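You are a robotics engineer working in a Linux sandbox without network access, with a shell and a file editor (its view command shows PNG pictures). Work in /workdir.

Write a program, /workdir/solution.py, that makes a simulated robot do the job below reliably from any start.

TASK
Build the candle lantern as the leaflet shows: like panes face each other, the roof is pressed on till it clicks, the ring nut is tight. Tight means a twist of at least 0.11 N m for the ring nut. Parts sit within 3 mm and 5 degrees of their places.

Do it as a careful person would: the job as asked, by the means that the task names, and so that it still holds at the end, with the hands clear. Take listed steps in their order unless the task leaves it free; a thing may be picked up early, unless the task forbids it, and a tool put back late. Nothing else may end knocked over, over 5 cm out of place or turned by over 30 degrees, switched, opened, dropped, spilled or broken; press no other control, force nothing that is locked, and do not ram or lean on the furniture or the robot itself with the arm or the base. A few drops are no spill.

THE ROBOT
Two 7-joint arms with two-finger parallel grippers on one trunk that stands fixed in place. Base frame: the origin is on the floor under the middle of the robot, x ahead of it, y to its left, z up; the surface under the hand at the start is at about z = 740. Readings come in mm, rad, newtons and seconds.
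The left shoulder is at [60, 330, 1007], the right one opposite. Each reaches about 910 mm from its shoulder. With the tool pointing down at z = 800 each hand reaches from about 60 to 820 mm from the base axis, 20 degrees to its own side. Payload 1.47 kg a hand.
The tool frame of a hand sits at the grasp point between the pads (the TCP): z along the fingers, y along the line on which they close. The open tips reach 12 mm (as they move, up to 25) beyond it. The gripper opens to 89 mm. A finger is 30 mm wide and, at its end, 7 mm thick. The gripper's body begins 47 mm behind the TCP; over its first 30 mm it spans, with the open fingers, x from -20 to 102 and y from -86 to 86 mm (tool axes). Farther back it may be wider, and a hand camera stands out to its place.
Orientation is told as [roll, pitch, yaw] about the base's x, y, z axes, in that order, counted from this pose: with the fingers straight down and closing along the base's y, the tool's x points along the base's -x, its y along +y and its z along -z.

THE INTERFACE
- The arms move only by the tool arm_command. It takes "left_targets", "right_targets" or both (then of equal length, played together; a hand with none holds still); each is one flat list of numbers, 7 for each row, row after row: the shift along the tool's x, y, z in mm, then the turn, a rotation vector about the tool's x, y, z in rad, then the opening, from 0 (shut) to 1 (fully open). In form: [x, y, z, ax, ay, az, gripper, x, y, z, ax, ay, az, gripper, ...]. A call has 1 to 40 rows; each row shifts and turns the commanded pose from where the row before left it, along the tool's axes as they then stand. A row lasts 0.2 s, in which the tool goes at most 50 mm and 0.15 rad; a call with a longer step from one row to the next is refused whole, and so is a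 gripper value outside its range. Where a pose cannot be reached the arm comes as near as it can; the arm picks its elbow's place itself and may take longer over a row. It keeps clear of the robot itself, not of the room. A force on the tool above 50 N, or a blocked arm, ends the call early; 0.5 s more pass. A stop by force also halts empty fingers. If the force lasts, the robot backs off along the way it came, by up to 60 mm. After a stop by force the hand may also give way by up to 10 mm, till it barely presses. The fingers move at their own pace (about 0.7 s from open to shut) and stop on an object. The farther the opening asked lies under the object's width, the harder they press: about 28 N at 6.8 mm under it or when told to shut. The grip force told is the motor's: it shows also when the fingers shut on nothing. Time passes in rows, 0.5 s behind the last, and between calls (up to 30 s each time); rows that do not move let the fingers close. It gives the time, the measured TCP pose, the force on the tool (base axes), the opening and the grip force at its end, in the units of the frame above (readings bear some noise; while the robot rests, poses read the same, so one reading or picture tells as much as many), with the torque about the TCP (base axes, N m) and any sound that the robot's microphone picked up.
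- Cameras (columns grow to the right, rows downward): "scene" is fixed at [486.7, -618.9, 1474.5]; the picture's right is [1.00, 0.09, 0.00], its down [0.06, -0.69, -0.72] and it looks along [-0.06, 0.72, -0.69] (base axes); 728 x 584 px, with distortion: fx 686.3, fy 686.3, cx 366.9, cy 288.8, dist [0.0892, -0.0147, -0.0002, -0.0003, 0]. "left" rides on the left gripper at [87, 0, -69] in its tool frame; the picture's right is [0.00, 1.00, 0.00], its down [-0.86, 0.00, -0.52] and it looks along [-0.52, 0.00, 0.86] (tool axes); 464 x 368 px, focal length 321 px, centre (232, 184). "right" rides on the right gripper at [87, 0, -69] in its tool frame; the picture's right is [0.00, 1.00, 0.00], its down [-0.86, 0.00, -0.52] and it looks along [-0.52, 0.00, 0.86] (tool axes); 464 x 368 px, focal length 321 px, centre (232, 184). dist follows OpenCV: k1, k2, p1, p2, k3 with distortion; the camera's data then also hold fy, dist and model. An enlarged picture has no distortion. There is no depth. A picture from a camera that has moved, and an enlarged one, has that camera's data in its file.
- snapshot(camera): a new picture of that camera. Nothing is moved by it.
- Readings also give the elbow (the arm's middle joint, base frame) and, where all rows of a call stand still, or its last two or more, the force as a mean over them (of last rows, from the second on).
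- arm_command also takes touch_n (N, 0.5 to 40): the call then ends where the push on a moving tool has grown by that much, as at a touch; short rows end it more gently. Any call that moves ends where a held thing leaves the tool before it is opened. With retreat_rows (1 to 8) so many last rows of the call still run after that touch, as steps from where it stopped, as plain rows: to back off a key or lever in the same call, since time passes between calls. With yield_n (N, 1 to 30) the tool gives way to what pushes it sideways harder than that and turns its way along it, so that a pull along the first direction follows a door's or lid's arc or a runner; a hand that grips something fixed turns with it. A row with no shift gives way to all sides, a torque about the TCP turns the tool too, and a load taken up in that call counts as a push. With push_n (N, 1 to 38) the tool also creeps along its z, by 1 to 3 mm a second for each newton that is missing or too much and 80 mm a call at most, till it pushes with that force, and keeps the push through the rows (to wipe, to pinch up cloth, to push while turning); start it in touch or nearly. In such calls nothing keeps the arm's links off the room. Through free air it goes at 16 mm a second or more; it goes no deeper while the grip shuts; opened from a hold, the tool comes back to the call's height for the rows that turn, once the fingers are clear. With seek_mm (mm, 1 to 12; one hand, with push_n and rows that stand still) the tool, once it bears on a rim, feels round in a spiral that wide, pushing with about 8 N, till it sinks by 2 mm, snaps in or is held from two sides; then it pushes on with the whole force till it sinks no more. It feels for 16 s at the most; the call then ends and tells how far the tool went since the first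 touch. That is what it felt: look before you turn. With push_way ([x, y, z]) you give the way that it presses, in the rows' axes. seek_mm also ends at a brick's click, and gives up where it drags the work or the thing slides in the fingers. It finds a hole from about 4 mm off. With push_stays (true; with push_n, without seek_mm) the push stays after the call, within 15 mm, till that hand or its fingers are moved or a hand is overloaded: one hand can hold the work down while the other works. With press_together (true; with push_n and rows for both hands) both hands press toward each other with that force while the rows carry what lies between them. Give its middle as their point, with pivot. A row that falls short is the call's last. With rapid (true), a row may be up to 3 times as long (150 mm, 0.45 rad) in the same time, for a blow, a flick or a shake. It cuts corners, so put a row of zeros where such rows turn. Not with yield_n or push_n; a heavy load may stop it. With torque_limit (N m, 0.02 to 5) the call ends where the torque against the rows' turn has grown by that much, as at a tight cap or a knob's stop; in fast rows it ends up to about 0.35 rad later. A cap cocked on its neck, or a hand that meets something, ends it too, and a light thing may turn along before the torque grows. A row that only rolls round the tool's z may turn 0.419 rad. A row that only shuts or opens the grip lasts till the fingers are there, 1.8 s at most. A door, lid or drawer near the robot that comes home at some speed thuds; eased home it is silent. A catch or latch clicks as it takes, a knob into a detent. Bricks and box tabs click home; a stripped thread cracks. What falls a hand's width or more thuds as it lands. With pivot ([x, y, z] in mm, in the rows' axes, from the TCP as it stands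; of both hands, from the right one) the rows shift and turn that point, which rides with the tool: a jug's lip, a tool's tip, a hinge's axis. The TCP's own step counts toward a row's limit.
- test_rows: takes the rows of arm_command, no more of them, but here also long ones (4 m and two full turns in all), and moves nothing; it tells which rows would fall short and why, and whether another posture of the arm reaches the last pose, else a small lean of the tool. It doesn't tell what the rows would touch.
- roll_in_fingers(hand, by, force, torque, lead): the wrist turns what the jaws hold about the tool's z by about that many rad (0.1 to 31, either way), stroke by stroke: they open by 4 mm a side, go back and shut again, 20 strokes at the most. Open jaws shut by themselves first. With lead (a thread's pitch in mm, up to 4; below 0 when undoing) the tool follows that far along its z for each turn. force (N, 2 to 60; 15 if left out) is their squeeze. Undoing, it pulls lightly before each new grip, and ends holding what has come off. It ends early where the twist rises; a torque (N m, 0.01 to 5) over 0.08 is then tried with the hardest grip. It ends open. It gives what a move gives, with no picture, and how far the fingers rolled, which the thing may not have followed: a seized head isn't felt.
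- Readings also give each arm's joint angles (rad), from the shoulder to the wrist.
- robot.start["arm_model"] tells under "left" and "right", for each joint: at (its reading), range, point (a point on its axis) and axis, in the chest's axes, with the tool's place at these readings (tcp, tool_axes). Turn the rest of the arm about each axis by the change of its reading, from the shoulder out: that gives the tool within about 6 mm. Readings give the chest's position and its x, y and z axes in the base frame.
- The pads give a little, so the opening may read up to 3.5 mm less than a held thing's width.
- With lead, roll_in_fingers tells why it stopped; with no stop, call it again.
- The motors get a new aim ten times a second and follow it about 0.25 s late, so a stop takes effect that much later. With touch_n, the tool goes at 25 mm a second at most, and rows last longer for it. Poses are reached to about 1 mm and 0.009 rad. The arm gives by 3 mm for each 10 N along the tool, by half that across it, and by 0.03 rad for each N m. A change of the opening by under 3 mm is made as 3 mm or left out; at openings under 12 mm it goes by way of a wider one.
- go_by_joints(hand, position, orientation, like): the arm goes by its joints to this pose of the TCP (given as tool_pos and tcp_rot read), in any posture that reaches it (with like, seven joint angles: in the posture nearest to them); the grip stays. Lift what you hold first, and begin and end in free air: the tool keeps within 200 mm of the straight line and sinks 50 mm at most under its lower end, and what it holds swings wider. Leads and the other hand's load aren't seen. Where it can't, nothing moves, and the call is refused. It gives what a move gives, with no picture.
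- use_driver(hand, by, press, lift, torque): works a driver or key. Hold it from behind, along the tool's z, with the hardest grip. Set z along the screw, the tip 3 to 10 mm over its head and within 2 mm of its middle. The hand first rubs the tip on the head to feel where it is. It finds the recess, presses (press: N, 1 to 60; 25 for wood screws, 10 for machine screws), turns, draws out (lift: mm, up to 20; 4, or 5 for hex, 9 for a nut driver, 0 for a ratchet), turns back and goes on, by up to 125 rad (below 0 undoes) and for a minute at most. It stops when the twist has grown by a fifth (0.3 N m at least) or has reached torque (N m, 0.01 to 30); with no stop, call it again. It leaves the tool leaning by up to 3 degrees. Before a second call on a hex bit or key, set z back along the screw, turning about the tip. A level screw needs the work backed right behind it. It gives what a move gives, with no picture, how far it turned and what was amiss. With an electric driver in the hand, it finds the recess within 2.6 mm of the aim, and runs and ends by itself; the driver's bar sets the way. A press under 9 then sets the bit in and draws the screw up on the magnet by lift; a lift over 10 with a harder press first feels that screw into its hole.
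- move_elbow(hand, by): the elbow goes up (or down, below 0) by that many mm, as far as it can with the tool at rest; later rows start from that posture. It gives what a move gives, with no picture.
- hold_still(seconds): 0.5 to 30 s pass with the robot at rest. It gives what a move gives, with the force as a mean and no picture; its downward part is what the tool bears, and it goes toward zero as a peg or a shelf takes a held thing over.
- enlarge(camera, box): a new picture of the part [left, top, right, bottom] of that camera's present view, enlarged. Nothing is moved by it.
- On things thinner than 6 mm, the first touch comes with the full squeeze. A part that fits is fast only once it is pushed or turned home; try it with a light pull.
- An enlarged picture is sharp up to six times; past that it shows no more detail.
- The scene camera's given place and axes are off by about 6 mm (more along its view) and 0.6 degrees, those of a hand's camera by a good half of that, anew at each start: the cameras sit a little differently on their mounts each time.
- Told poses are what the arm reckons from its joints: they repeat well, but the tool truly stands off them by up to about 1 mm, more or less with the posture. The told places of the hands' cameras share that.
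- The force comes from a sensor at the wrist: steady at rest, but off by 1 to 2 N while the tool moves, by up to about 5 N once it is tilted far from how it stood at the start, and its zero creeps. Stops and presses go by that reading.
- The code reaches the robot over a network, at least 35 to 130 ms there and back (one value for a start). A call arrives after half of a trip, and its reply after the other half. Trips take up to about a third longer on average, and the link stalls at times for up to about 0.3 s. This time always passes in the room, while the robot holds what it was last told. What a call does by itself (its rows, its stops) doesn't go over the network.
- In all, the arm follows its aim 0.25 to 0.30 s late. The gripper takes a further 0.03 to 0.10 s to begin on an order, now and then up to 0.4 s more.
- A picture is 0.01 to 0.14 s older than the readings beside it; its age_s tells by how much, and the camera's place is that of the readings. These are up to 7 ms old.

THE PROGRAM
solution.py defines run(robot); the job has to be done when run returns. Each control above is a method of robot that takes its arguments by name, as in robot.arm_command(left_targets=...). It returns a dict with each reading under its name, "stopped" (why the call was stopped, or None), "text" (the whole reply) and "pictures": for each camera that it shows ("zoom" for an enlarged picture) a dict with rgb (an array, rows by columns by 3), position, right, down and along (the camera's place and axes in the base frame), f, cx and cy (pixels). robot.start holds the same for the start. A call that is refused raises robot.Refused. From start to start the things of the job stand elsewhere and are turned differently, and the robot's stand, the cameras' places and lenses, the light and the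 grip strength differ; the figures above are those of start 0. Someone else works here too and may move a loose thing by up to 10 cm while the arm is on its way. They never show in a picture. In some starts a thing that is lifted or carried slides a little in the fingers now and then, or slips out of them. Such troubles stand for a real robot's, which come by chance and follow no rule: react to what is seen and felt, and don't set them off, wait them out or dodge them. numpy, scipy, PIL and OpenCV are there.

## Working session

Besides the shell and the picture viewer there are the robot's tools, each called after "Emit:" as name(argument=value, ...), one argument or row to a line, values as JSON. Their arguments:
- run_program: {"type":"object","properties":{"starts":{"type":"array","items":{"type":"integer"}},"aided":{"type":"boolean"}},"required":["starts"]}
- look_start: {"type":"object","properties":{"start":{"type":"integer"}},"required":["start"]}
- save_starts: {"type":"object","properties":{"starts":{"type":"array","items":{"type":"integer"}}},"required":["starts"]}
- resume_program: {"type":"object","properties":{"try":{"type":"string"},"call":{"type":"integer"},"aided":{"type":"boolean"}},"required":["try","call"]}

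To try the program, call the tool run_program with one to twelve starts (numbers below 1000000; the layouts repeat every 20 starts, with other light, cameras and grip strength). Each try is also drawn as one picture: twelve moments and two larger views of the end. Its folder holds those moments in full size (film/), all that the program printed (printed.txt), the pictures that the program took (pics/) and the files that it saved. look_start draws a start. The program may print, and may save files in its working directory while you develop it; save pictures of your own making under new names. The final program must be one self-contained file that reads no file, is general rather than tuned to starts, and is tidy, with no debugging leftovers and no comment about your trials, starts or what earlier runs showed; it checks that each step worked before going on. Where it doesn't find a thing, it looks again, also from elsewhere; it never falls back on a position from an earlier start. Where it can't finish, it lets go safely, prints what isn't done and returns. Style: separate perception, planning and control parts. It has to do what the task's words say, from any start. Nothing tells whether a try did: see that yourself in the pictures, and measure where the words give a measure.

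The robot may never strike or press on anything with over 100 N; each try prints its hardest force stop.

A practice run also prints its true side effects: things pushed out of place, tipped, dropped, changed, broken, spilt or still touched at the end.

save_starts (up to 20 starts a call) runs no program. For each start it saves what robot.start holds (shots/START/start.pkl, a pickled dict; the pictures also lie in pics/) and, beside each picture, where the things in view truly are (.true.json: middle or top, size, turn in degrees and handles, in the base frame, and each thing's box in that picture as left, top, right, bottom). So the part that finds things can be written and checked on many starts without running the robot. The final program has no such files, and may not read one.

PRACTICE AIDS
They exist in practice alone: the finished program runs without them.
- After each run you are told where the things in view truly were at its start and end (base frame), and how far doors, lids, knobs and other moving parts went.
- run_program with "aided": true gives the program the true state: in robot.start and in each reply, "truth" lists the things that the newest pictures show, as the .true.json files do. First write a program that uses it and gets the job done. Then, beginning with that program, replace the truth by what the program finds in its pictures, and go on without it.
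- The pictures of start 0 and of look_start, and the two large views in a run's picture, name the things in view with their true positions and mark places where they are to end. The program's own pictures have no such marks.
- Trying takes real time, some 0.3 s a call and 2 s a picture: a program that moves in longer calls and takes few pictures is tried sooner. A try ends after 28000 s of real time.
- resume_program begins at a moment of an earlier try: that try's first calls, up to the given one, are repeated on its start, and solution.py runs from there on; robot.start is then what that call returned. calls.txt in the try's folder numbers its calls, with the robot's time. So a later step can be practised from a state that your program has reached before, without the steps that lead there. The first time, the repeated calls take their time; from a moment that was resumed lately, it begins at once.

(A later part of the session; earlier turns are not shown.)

View /workdir/view/a.png

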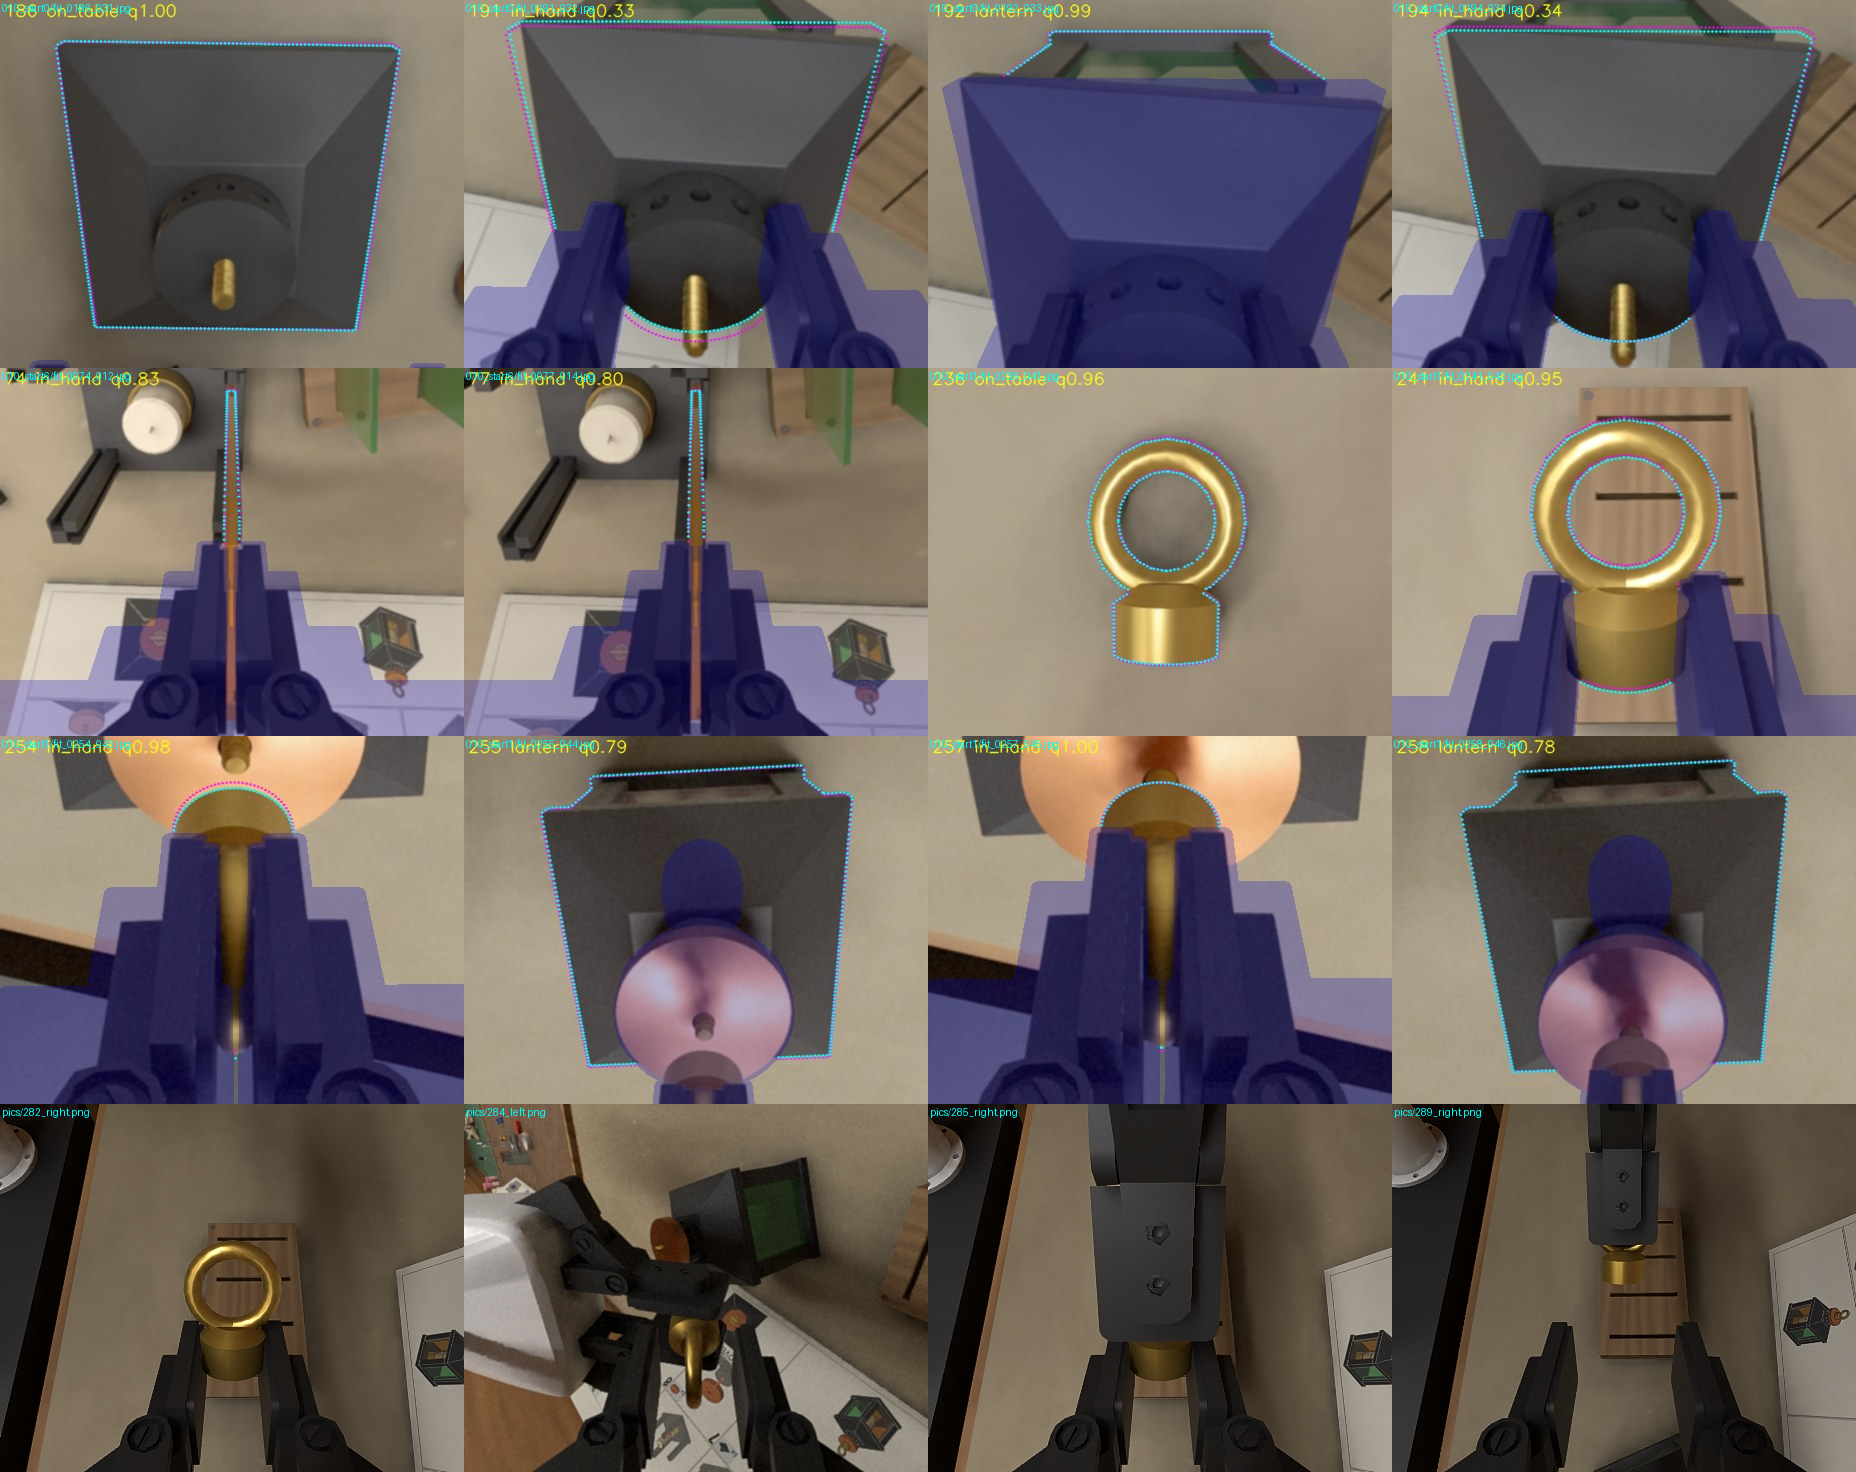

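```bash
cd /workdir && ls . src dev runs && wc -l src/*.py && cat mk.sh && cat src/a_head.py src/b_solid.py
```

```text
.:
__pycache__
dev
mk.sh
pics
runs
shots
solution.py
src
start0
view

dev:
base.py
c1.py
data.py
dbg.py
e1.py
e2.py
e3.py
e4.py
e5.py
ed.py
g1.py
g2.py
g3.py
g4.py
g5.py
g6.py
g7.py
g8.py
lg.py
mont.py
off.py
t1.py
t2.py
vis0.py
x14a.pkl
x14b.pkl
x14c.pkl
x14f.pkl
x14g.pkl

runs:
002_start14
003_start14
004_start14
004_start15
004_start8
005_start0
005_start1
005_start2
005_start3
005_start4
005_start5
005_start6
005_start7
005_start8
005_start9
006_start0
007_start0
007_start1
007_start4
008_start0
008_start1
008_start4
008_start6
009_start0
010_start0
010_start1
010_start4
010_start6

src:
a_head.py
b_solid.py
c_vision.py
d_bench.py
e_plan.py
f_arm.py
g_job.py
   69 src/a_head.py
  118 src/b_solid.py
  386 src/c_vision.py
  146 src/d_bench.py
  124 src/e_plan.py
  136 src/f_arm.py
  189 src/g_job.py
 1168 total
#!/bin/bash
# mk.sh [extra dev files]: development build;  mk.sh final: the program alone
cd /workdir
if [ "$1" = final ]; then cat src/*.py > solution.py; else cat src/*.py dev/dbg.py "$@" > solution.py; fi
python3 -m py_compile solution.py && wc -l solution.py
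"""Builds the candle lantern of the leaflet: cup, candle, panes, roof, cowl and ring nut.

Units are mm, rad and N. A pose is a 4 x 4 matrix in the base frame unless it says otherwise.
"""
import itertools
from collections import namedtuple
from functools import cached_property

import cv2
import numpy as np
from scipy.spatial import ConvexHull
from scipy.spatial.transform import Rotation

# ======================================================================================
# Geometry
# ======================================================================================

X, Y, Z = np.eye(3)
HANDS = ("left", "right")
TOOL_DOWN = np.diag([-1.0, 1.0, -1.0])


def turn(vector):
    return Rotation.from_rotvec(np.asarray(vector, float)).as_matrix()


def turn_vector(matrix):
    return Rotation.from_matrix(matrix[:3, :3]).as_rotvec()


def pose(position=(0, 0, 0), axes=np.eye(3)):
    result = np.eye(4)
    result[:3, :3], result[:3, 3] = axes, position
    return result


def upright(x, y, z, yaw=0.0):
    return pose((x, y, z), turn(yaw * Z))


def inverse(at):
    return pose(-at[:3, :3].T @ at[:3, 3], at[:3, :3].T)


def carry(at, points):
    return np.asarray(points, float) @ at[:3, :3].T + at[:3, 3]


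def shifted(at, by):
    return pose(at[:3, 3] + by, at[:3, :3])


def yaw_of(at):
    return np.arctan2(at[1, 0], at[0, 0])


def tilt_of(at):
    return np.arccos(np.clip(at[2, 2], -1, 1))


def wrap(angle, period=2 * np.pi):
    return (angle + period / 2) % period - period / 2


def apart(a, b):
    """Distance and angle between two poses."""
    return np.linalg.norm(a[:3, 3] - b[:3, 3]), np.linalg.norm(turn_vector(a[:3, :3].T @ b[:3, :3]))


# ======================================================================================
# Shapes: every part is a union of convex pieces, with its foot at z = 0
# ======================================================================================

class Solid:
    def __init__(self, pieces):
        self.pieces = [np.asarray(piece, float) for piece in pieces]
        self.points = np.vstack(self.pieces)
        ends = np.cumsum([len(piece) for piece in self.pieces])
        self.spans = list(zip(np.r_[0, ends[:-1]], ends))
        self.middle = (self.points.min(0) + self.points.max(0)) / 2

    @cached_property
    def faces(self):
        return np.unique(ConvexHull(self.points).equations.round(4), axis=0)

    def distance(self, points):
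        """Lower bound of each point's distance from the solid's hull; negative inside."""
        return (points @ self.faces[:, :3].T + self.faces[:, 3]).max(1)


def loft(*levels):
    """Corners of a stack of rectangles, each given as (x0, x1, y0, y1, z)."""
    return np.array([(x, y, z) for x0, x1, y0, y1, z in levels for x in (x0, x1) for y in (y0, y1)], float)


def block(x0, x1, y0, y1, z0, z1):
    return loft((x0, x1, y0, y1, z0), (x0, x1, y0, y1, z1))


def lathe(*levels, sides=40):
    """Corners of a round body, given as (radius, z) levels."""
    angles = np.arange(sides) * 2 * np.pi / sides
    return np.array([(r * np.cos(a), r * np.sin(a), z) for r, z in levels for a in angles])


def hoop(radius, thickness, height, segments=20):
    """Convex segments of a ring that stands in the x-z plane."""
    section = lathe((thickness / 2, 0), sides=10) + radius * X
    cuts = [section @ turn(a * Y).T + height * Z for a in np.linspace(0, 2 * np.pi, segments + 1)]
    return [np.vstack(pair) for pair in zip(cuts, cuts[1:])]


def square(half, z):
    return -half, half, -half, half, z


def frame_pieces():
    lip = loft((36.2, 41.2, 47.9, 52.2, 12), (36.2, 41.2, 47.9, 52.2, 104.6), (36.2, 41.2, 49.4, 51, 108))
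    post = [loft((41, 52.2, 41, 52.2, 12), (41, 52.2, 41, 52.2, 104.6), (42.8, 51, 42.8, 51, 108)),
            loft((36.2, 44.2, 36.2, 44.2, 12), (36.2, 44.2, 36.2, 44.2, 104.6), (36.2, 42.7, 36.2, 42.7, 108)),
            lip, lip[:, [1, 0, 2]]]
    return [loft(square(55, 0), square(55, 11.8))] + [
        piece @ turn(k * np.pi / 2 * Z).T for k in range(4) for piece in post]


FRAME = Solid(frame_pieces())
CUP = Solid([lathe((19.2, 0), (20.05, 1), (20.05, 28))])
CANDLE = Solid([lathe((16, 0), (17.03, 1.5), (17.03, 52.4), (15, 54))])
PANE = Solid([loft(*((-x, x, -1.5, 1.5, z) for x, z in ((38.5, 0), (40.5, 4), (40.5, 91), (38.5, 93))))])
STUD = Solid([lathe((3, 56), (3, 75.2), (2.3, 76), sides=20)])
ROOF = Solid([loft(square(55.6, 0), square(55.6, 10.3), square(25, 34.3)), lathe((22, 34.3), (22, 56))])
COWL = Solid([lathe((28.05, 0), (28.05, 9), (5, 12))])
NUT = Solid([lathe((11.02, 0), (11.02, 10.8), (6.7, 13.6))] + hoop(13.05, 6.2, 27.5))
RACK = Solid([block(-52.5, 52.5, -100, 100, 0, 24)])
RACK_SLOTS = (-78, -26, 26, 78)
RACK_FLOOR = 6.0

Kind = namedtuple("Kind", "name solid colour symmetry rest")
ON_FOOT = np.eye(4)
NUT_ON_SIDE = pose((0, 21.2, 13.6), turn(np.radians(105) * X))
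KINDS = {kind.name: kind for kind in (
    Kind("frame", FRAME, "dark", np.pi / 2, ON_FOOT),
    Kind("roof", ROOF, "dark", np.pi / 2, ON_FOOT),
    Kind("cup", CUP, "brass", 0, ON_FOOT),
    Kind("candle", CANDLE, "pale", 0, ON_FOOT),
    Kind("cowl", COWL, "copper", 0, ON_FOOT),
    Kind("nut", NUT, "brass", 2 * np.pi, NUT_ON_SIDE),
    Kind("rack", RACK, "rack", np.pi, ON_FOOT),
    Kind("orange pane", PANE, "orange", np.pi, ON_FOOT),
    Kind("green pane", PANE, "green", np.pi, ON_FOOT))}

TABLE = 740.0
FULL_OPENING = 88.9


def finger_advance(width):
    """How much farther the finger tips reach at this opening than when fully open."""
    return np.sqrt(55.0 ** 2 - (width / 2 - 9) ** 2) - 42.04


def finger_reach(width):
    return 12.0 + finger_advance(width)


def both_fingers(pieces, width):
    pieces = [piece + (0, width / 2, finger_advance(width)) for piece in pieces]
    return pieces + [piece * (1, -1, 1) for piece in pieces]


def finger_plate(half_width, y0, y1, tip, corner):
    outline = [(side * (half_width - corner + corner * np.cos(a)), tip - corner + corner * np.sin(a))
               for side in (1, -1) for a in np.linspace(0, np.pi / 2, 5)]
    return np.array([(x, y, z) for x, z in outline + [(half_width, -25), (-half_width, -25)] for y in (y0, y1)])


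def finger_tips(width):
    """The pads and their plates in the tool frame, exact enough to calibrate a camera on."""
    return Solid(both_fingers([finger_plate(14.76, 0.08, 2.5, 10.72, 2.87),
                               finger_plate(16.02, 2.08, 7.03, 11.97, 3.94)], width))


def finger_roots(width):
    """Bounds of the fingers' backs and links in the tool frame."""
    return Solid(both_fingers([block(-17, 17, 5, 14, -27, -4), block(-20, 20, -2, 23, -42, -24),
                               block(-20, 20, 8, 40, -56, -36)], width))
```

```bash
cd /workdir && cat src/c_vision.py
```

```text
# ======================================================================================
# Perception: pictures, colours, and fitting a shape's outline to a picture
# ======================================================================================

CAMERA_TILT = 0.54323
CAMERA_MOUNT = pose((86.6, 0, -69.5), np.column_stack([Y, turn(-CAMERA_TILT * Y) @ -X, turn(-CAMERA_TILT * Y) @ Z]))
PICTURE_SIZE = np.array([464, 368])

Fit = namedtuple("Fit", "pose quality count")


def ramp(value, zero, one):
    return np.clip((value - zero) / (one - zero), 0, 1)


def log_colours(rgb):
    """Redness, yellowness and brightness, as log ratios that shading leaves alone."""
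    log = np.log(rgb + 12.0)
    return log[..., 0] - log[..., 1], log[..., 1] - log[..., 2], log.mean(-1)


def commonest_tint(rgb):
    """Redness and yellowness of the surface that fills most of a picture."""
    tints = np.column_stack([channel.ravel() for channel in log_colours(cv2.blur(rgb, (5, 5))[::3, ::3])[:2]])
    counts, reds, yellows = np.histogram2d(*tints.T, bins=np.arange(-0.2, 0.6, 0.01))
    counts[:, yellows[:-1] < 0.09] = 0
    red, yellow = np.unravel_index(cv2.GaussianBlur(counts, (0, 0), 1.0).argmax(), counts.shape)
    near = np.linalg.norm(tints - (reds[red], yellows[yellow]), axis=1) < 0.04
    return np.median(tints[near], axis=0)


def disc(radius):
    return cv2.getStructuringElement(cv2.MORPH_ELLIPSE, (2 * int(radius) + 1,) * 2)


def hulls(pixels, solid):
    """For each convex piece, the indices of the corners that form its outline."""
    return [start + cv2.convexHull(pixels[start:end].astype(np.float32), returnPoints=False)[:, 0]
            for start, end in solid.spans]


def paint(pixels, solid, shape):
    mask = np.zeros(shape, np.uint8)
    for hull in hulls(pixels, solid):
        cv2.fillConvexPoly(mask, np.round(np.clip(pixels[hull], -2e4, 2e4) * 16).astype(np.int32), 1, cv2.LINE_8, 4)
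    return mask


class Picture:
    """A picture with its camera's pose; `hidden` marks what the hand's own fingers cover."""

    def __init__(self, shot, tool, mount, width, tint):
        self.rgb = cv2.GaussianBlur(shot["rgb"].astype(np.float32), (0, 0), 0.8)
        self.shape = self.rgb.shape[:2]
        self.focal = shot["f"]
        self.centre = np.array([shot["cx"], shot["cy"]]) - 0.5
        self.tool, self.camera, self.width, self.tint = tool, tool @ mount, width, tint

    def project(self, points):
        seen = carry(inverse(self.camera), points)
        return self.focal * seen[:, :2] / np.maximum(seen[:, 2:], 5.0) + self.centre

    def on_level(self, pixels, z):
        pixels = np.atleast_2d(pixels)
        rays = np.column_stack([(pixels - self.centre) / self.focal, np.ones(len(pixels))]) @ self.camera[:3, :3].T
        return self.camera[:3, 3] + rays * (z - self.camera[2, 3]) / np.minimum(rays[:, 2:], -0.05)

    def scale(self, point):
        """Pixels per mm at a point."""
        return self.focal / max(carry(inverse(self.camera), point)[2], 20.0)

    def silhouette(self, solid, at):
        return paint(self.project(carry(at, solid.points)), solid, self.shape)

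    @cached_property
    def hidden(self):
        fingers = Solid(finger_tips(self.width).pieces + finger_roots(self.width).pieces)
        return cv2.dilate(self.silhouette(fingers, self.tool), disc(2 + self.focal / 250))

    @cached_property
    def colours(self):
        """Redness, yellowness and brightness, counted from the table's."""
        red, yellow, bright = log_colours(self.rgb)
        red, yellow = red - self.tint[0], yellow - self.tint[1]
        table = (np.hypot(red, yellow) < 0.05).astype(np.float32)
        usual = np.median(bright[table > 0]) if table.mean() > 0.02 else np.percentile(bright, 85)
        size = (int(self.focal / 4),) * 2
        local = (cv2.blur(table * bright, size) + 0.02 * usual) / (cv2.blur(table, size) + 0.02)
        return red, yellow, bright - local

    def likeness(self, colour):
        """For each pixel, from 0 to 1, how well it has the named colour."""
        red, yellow, bright = self.colours
        hue, strength = np.degrees(np.arctan2(yellow, red)), np.hypot(red, yellow)

        def tinted(low, high, least):
            return ramp(hue, low - 4, low + 4) * ramp(hue, high + 4, high - 4) * ramp(strength, 0.7 * least, 1.3 * least)

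        if colour == "dark":
            return np.maximum(ramp(yellow, -0.06, -0.12) * ramp(bright, -0.05, -0.25),
                              ramp(bright, -0.7, -1.0) * ramp(yellow, 0.12, 0.04))
        if colour == "pale":
            return ramp(bright - 4 * yellow, 0.15, 0.35) * ramp(bright, -0.45, -0.25) * ramp(strength, 0.3, 0.22)
        if colour == "table":
            return ramp(strength, 0.075, 0.045) * ramp(bright, -0.7, -0.5)
        return tinted(*{"brass": (61, 100, 0.27), "copper": (10, 50, 0.28), "orange": (30, 62, 0.42),
                        "green": (100, 170, 0.25), "rack": (5, 170, 0.09)}[colour])

    def contrast(self, colour):
        """A picture that is higher on things of that colour than on what lies round them."""
        if colour == "dark":
            return -self.rgb.mean(2) / 100
        red, yellow, bright = self.colours
        return {"pale": 0.5 * bright - 3 * np.abs(yellow + 0.12), "brass": yellow, "copper": red, "green": yellow - red,
                "orange": red + yellow, "rack": np.hypot(red, yellow) - 0.3 * bright}[colour].astype(np.float32)


def outline(picture, solid, at, hidden):
    """Evenly spaced points of the solid's visible outline: their place on the solid, pixel and normal."""
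    pixels = picture.project(carry(at, solid.points))
    points, normals = [], []
    for start in hulls(pixels, solid):
        end = np.roll(start, -1)
        sides = pixels[end] - pixels[start]
        lengths = np.linalg.norm(sides, axis=1) + 1e-9
        passed = np.r_[0, np.cumsum(lengths)]
        marks = np.arange(2.0, min(passed[-1], 8000), 4.0)
        side = np.searchsorted(passed, marks) - 1
        share = ((marks - passed[side]) / lengths[side])[:, None]
        points.append(solid.points[start[side]] * (1 - share) + solid.points[end[side]] * share)
        normals.append(sides[side][:, ::-1] * (1, -1) / lengths[side, None])
    points, normals = np.vstack(points), np.vstack(normals)
    spots = picture.project(carry(at, points))
    size = np.array(picture.shape[::-1])
    covered = paint(pixels, solid, picture.shape)
    keep = np.all((spots > 4) & (spots < size - 5), axis=1)
    for mask, reach in ((hidden, 0), (hidden, 3), (covered, 1.5), (covered, 4)):
        column, row = np.clip(np.round(spots + reach * normals).astype(int), 0, size - 1).T
        keep &= mask[row, column] == 0
    return points[keep], spots[keep], normals[keep]


def nearest_edges(image, spots, normals, reach):
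    """Along each normal, the offset and strength of the best edge. A grey image has to fall outward."""
    steps = np.arange(-reach - 1, reach + 1.01, 0.5)
    grid = (spots[:, None] + steps[:, None] * normals[:, None]).astype(np.float32)
    profiles = cv2.remap(image, grid[..., 0], grid[..., 1], cv2.INTER_CUBIC, borderMode=cv2.BORDER_REPLICATE)
    falls = profiles[:, :-2] - profiles[:, 2:]
    if falls.ndim == 3:
        falls = np.linalg.norm(falls, axis=2) / 170
    steps = steps[1:-1]
    best = (falls * np.exp(-0.5 * (steps / reach) ** 2))[:, 1:-1].argmax(1) + 1
    before, peak, after = (falls[np.arange(len(best)), best + k] for k in (-1, 0, 1))
    offsets = steps[best] + 0.5 * np.clip(0.5 * (before - after) / np.minimum(before - 2 * peak + after, -1e-9), -1, 1)
    return offsets, peak


def fit_outlines(sightings, at, colour, spread, reach, about=None, tolerance=0.35):
    """Moves a pose till the outline lies on the pictures' edges.

    sightings: (picture, solid, hidden mask) triples. spread: how far the pose may be off along and about
    the axes of `about`. reach: how far (mm) to search for edges. The quality is the share of the outline
    that ends within `tolerance` (mm) of an edge.
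    """
    about = pose(at[:3, 3]) if about is None else about
    relative, spread = inverse(about) @ at, np.maximum(spread, 1e-6)
    contrasts = [picture.contrast(colour) for picture, _, _ in sightings]
    change, quality, count = np.zeros(6), 0.0, 0
    reaches = [reach, reach, reach / 2, reach / 4, reach / 8, 0, 0, 0]
    for reach in reaches:
        at = about @ pose(change[:3], turn(change[3:])) @ relative
        slopes, offsets, widths, good = [], [], [], []
        for (picture, solid, hidden), contrast in zip(sightings, contrasts):
            points, spots, normals = outline(picture, solid, at, hidden)
            if len(points) == 0:
                continue
            scale = picture.scale(carry(at, points.mean(0)))
            search = max(reach * scale, 2.5)
            offset, strength = nearest_edges(contrast if reach or colour == "dark" else picture.rgb, spots, normals, search)
            points = carry(at, points)
            seen = carry(inverse(picture.camera), points)
            pull = np.column_stack([normals, -np.sum(normals * seen[:, :2], 1) / seen[:, 2]]) * picture.focal / seen[:, 2:]
            pull = pull @ picture.camera[:3, :3].T @ about[:3, :3]
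            arms = carry(inverse(about), points) - change[:3]
            sharp = strength > 0.012
            slopes.append(np.hstack([pull, np.cross(arms, pull)])[sharp])
            offsets.append(offset[sharp])
            widths.append(np.full(sharp.sum(), search / 4))
            good.append(sharp & (np.abs(offset) < np.clip(tolerance * scale, 0.8, 1.8)))
        if sum(map(len, offsets)) < 8:
            return Fit(at, 0.0, 0)
        slopes, offsets, widths, good = map(np.concatenate, (slopes, offsets, widths, good))
        step = np.zeros(6)
        for _ in range(6):
            weights = 1 / (1 + ((offsets - slopes @ step) / widths) ** 2) / (2 * widths) ** 2
            step = np.linalg.solve(slopes.T @ (slopes * weights[:, None]) + np.diag(spread ** -2.0),
                                   slopes.T @ (weights * offsets) - change / spread ** 2)
        change, quality, count = change + step, good.mean(), len(good)
    return Fit(about @ pose(change[:3], turn(change[3:])) @ relative, quality, count)


def calibrate(shots):
    """Finds where a hand's camera really sits from (picture data, opening) pairs that show its fingers."""
    mount, widths, quality = CAMERA_MOUNT, [width for _, width in shots], 0.0

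    def sighting(shot, width):
        picture = Picture(shot, np.eye(4), mount, width, None)
        return picture, finger_tips(width), picture.silhouette(finger_roots(width), np.eye(4))

    for reach in (7.0, 2.5, 0.6, 0.6):
        sightings = [sighting(shot, width) for (shot, _), width in zip(shots, widths)]
        spread = (3, 3, 3, 0.006, 0.006, 0.006)
        fit = fit_outlines(sightings, np.eye(4), "dark", spread, reach, about=mount, tolerance=0.1)
        mount, quality = inverse(fit.pose) @ mount, fit.quality
        if reach < 3:
            for told in {width for _, width in shots}:
                same = [k for k, (_, width) in enumerate(shots) if width == told]
                correction = opening_error([sighting(shots[k][0], widths[k]) for k in same])
                for k in same:
                    widths[k] = min(widths[k] + correction, told + 0.8)
    return Fit(mount, quality, fit.count)


def opening_error(sightings):
    """By how much the fingers stand wider than their pictures were drawn."""
    slopes, offsets = [], []
    for picture, tips, hidden in sightings:
        points, spots, normals = outline(picture, tips, np.eye(4), hidden)
        if len(points):
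            advance = (finger_advance(picture.width + 0.1) - finger_advance(picture.width)) / 0.1
            wider = points + np.outer(np.sign(points[:, 1]) / 2, Y) + advance * Z
            slopes.append(np.sum((picture.project(wider) - spots) * normals, 1))
            offsets.append(nearest_edges(picture.contrast("dark"), spots, normals, 3.0)[0])
    slopes, offsets = np.concatenate(slopes), np.concatenate(offsets)
    telling = np.abs(slopes) > 1.0
    return float(np.median(offsets[telling] / slopes[telling])) if telling.any() else 0.0


# ======================================================================================
# Perception: finding things on the table
# ======================================================================================

def blobs(mask, least):
    """Masks of the connected patches of at least that many pixels, largest first."""
    _, labels, stats, _ = cv2.connectedComponentsWithStats(mask.astype(np.uint8))
    areas = stats[:, cv2.CC_STAT_AREA]
    return [labels == k for k in np.argsort(-areas) if k and areas[k] >= least]


def pixels_of(mask):
    return np.argwhere(mask)[:, ::-1]


def filled(mask):
    result = np.zeros(mask.shape, np.uint8)
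    if mask.any():
        cv2.fillConvexPoly(result, cv2.convexHull(pixels_of(mask).astype(np.int32)), 1)
    return result


def table_patches(picture):
    table = cv2.morphologyEx((picture.likeness("table") > 0.5).astype(np.uint8), cv2.MORPH_OPEN, disc(3))
    return blobs(table & (1 - picture.hidden), 2500)


def paper_patches(picture):
    """Light grey patches too large to be the candle that lie beyond the table's near edge."""
    table = np.any(table_patches(picture) or [np.zeros(picture.shape, bool)], axis=0)
    if not table.any():
        return []
    red, yellow, bright = log_colours(picture.rgb)
    paper = (yellow - picture.tint[1] < -0.065) & (bright > np.median(bright[table]) - 0.2)
    paper = cv2.morphologyEx(paper.astype(np.uint8) & (1 - picture.hidden), cv2.MORPH_OPEN, disc(1))
    near_edge = picture.on_level(pixels_of(table)[::7], TABLE)[:, 0].min()
    spots = [(patch, picture.on_level(pixels_of(patch), TABLE + 54))
             for patch in blobs(cv2.morphologyEx(paper, cv2.MORPH_CLOSE, disc(2)), 400)]
    return [patch for patch, spot in spots if np.ptp(spot, axis=0).max() > 95 and spot[:, 0].min() > near_edge + 60]


def search_area(picture):
    """The part of a picture that shows the table top, without the leaflet's drawings."""
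    area = filled(np.any(table_patches(picture) or [np.zeros(picture.shape, bool)], axis=0))
    for patch in paper_patches(picture):
        area &= 1 - filled(patch)
    return area


def agreement(picture, likeness, solid, at):
    """How well colour fills the silhouette and stops at its rim, and which share of it is in view."""
    inside = picture.silhouette(solid, at)
    if inside.sum() < 20:
        return 0.0, 0.0
    pixels = picture.project(carry(at, solid.points))
    whole = cv2.contourArea(cv2.convexHull(pixels.astype(np.float32)))
    rim = cv2.dilate(inside, disc(max(2, 5 * picture.scale(at[:3, 3])))) & (1 - inside) & (1 - picture.hidden)
    seen = inside & (1 - picture.hidden)
    if seen.sum() < 20 or rim.sum() < 10:
        return 0.0, 0.0
    share = seen.sum() / inside.sum() * min(1.0, filled(inside).sum() / whole)
    return likeness[seen > 0].mean() - likeness[rim > 0].mean(), share


def slide_into_place(picture, likeness, solid, at, reach):
    """Slides a silhouette over the picture by up to `reach` mm; gives the best score and its pose."""
    middle = carry(at, solid.middle)
    scale = picture.scale(middle)
    rim, reach = int(max(2, 5 * scale)), int(reach * scale) + 1
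    pixels = picture.project(carry(at, solid.points))
    corner = np.floor(pixels.min(0)).astype(int) - rim - 1
    size = np.ceil(pixels.max(0)).astype(int) - corner + rim + 2
    if size.max() > 900:
        return -1.0, at
    inside = paint(pixels - corner, solid, tuple(size[::-1])).astype(np.float32)
    around = cv2.dilate(inside, disc(rim)) - inside
    vote = ((2 * likeness - 1) * (1 - picture.hidden)).astype(np.float32)
    window = cv2.warpAffine(vote, np.c_[np.eye(2), reach - corner], tuple(map(int, size + 2 * reach)))
    scores = cv2.matchTemplate(window, inside / inside.sum() - around / around.sum(), cv2.TM_CCORR) / 2
    _, best, _, spot = cv2.minMaxLoc(scores)
    target = picture.on_level(picture.project([middle]) + np.array(spot) - reach, middle[2])[0]
    return best, shifted(at, target - middle)


def search(pictures, solid, colour, rest, symmetry, areas):
    """The poses on the table in which a shape best explains the pictures, as (score, pose), best first."""
    likenesses = [picture.likeness(colour) for picture in pictures]
    yaws = np.arange(0, symmetry, np.radians(10)) if symmetry else [0.0]
    middle = carry(rest, solid.middle)
    size = np.ptp(solid.points, axis=0)
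    found = []
    for picture, likeness, area in zip(pictures, likenesses, areas):
        least = 0.12 * np.prod(np.sort(size)[1:]) * picture.scale(picture.on_level(picture.centre, TABLE)[0]) ** 2
        for patch in blobs((likeness > 0.5) & (area > 0) & (picture.hidden == 0), least)[:6]:
            x, y, _ = picture.on_level(pixels_of(patch).mean(0), TABLE + middle[2])[0]
            reach = 0.3 * size.max() + 0.3 * np.ptp(picture.on_level(pixels_of(patch), TABLE + middle[2]), axis=0).max()
            starts = [upright(x, y, TABLE, yaw) @ pose((-middle[0], -middle[1], 0)) @ rest for yaw in yaws]
            slid = sorted((slide_into_place(picture, likeness, solid, at, reach) for at in starts), key=lambda s: -s[0])
            for _, at in slid[:3]:
                spot = pose(carry(at, solid.middle))
                at = max((slide_into_place(picture, likeness, solid, spot @ pose(axes=turn(yaw * Z)) @ inverse(spot) @ at, 8)
                          for yaw in ((-0.06, 0, 0.06) if symmetry else (0,))), key=lambda s: s[0])[1]
                scores, shares = np.transpose([agreement(*view, solid, at) for view in zip(pictures, likenesses)])
                if shares.max() > 0.45:
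                    found.append((np.average(scores, weights=shares ** 3) * min(1.0, 0.6 + shares.sum() / 2), at))
    return sorted(found, key=lambda s: -s[0])


def find_leaflet(pictures):
    """The leaning board as (solid, pose), from its lower edge; what is not seen of its width is added on both sides."""
    rims = [np.zeros((0, 2))]
    for picture in pictures:
        table = picture.likeness("table") > 0.5
        for patch in paper_patches(picture):
            rim = (cv2.dilate(filled(patch), disc(2)) > filled(patch)) & table
            rims.append(picture.on_level(pixels_of(rim), TABLE)[:, :2])
    rim = np.vstack(rims)
    if len(rim) < 60:
        return None

    def edge(yaw):
        along, across = (rim @ turn(yaw * Z)[:2, :2]).T
        offset = np.percentile(across, 10)
        return yaw, offset, along[np.abs(across - offset) < 5]

    yaw, offset, along = max(map(edge, np.radians(np.arange(-130, -50))), key=lambda found: len(found[2]))
    half = max(215.0, 425.0 - np.ptp(along) / 2)
    board = Solid([loft((-half, half, 0, 193, 0), (-half, half, 131, 137, 266))])
    return board, upright(0, 0, TABLE, yaw) @ pose(((along.min() + along.max()) / 2, offset, 0))


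def panes_in_rack(pictures, rack):
    """(colour, pose) for each slot of the rack that holds a pane."""
    slots = [rack @ pose((0, y, RACK_FLOOR)) for y in RACK_SLOTS]
    votes, weights = np.zeros((len(slots), 2)), np.zeros(len(slots))
    upper = Solid([block(-36, 36, -1.5, 1.5, 25, 90)])
    for picture in pictures:
        likenesses = [picture.likeness(colour) for colour in ("orange", "green")]
        covers = [picture.silhouette(PANE, slot) for slot in slots]
        for k, slot in enumerate(slots):
            others = np.any(covers[:k] + covers[k + 1:], axis=0)
            own = (picture.silhouette(upper, slot) > 0) & ~others & (picture.hidden == 0)
            votes[k] += [likeness[own].sum() for likeness in likenesses]
            weights[k] += own.sum()
    return [(("orange", "green")[vote.argmax()], slot) for vote, weight, slot in zip(votes, weights, slots)
            if vote.max() > 0.3 * weight > 0]
```

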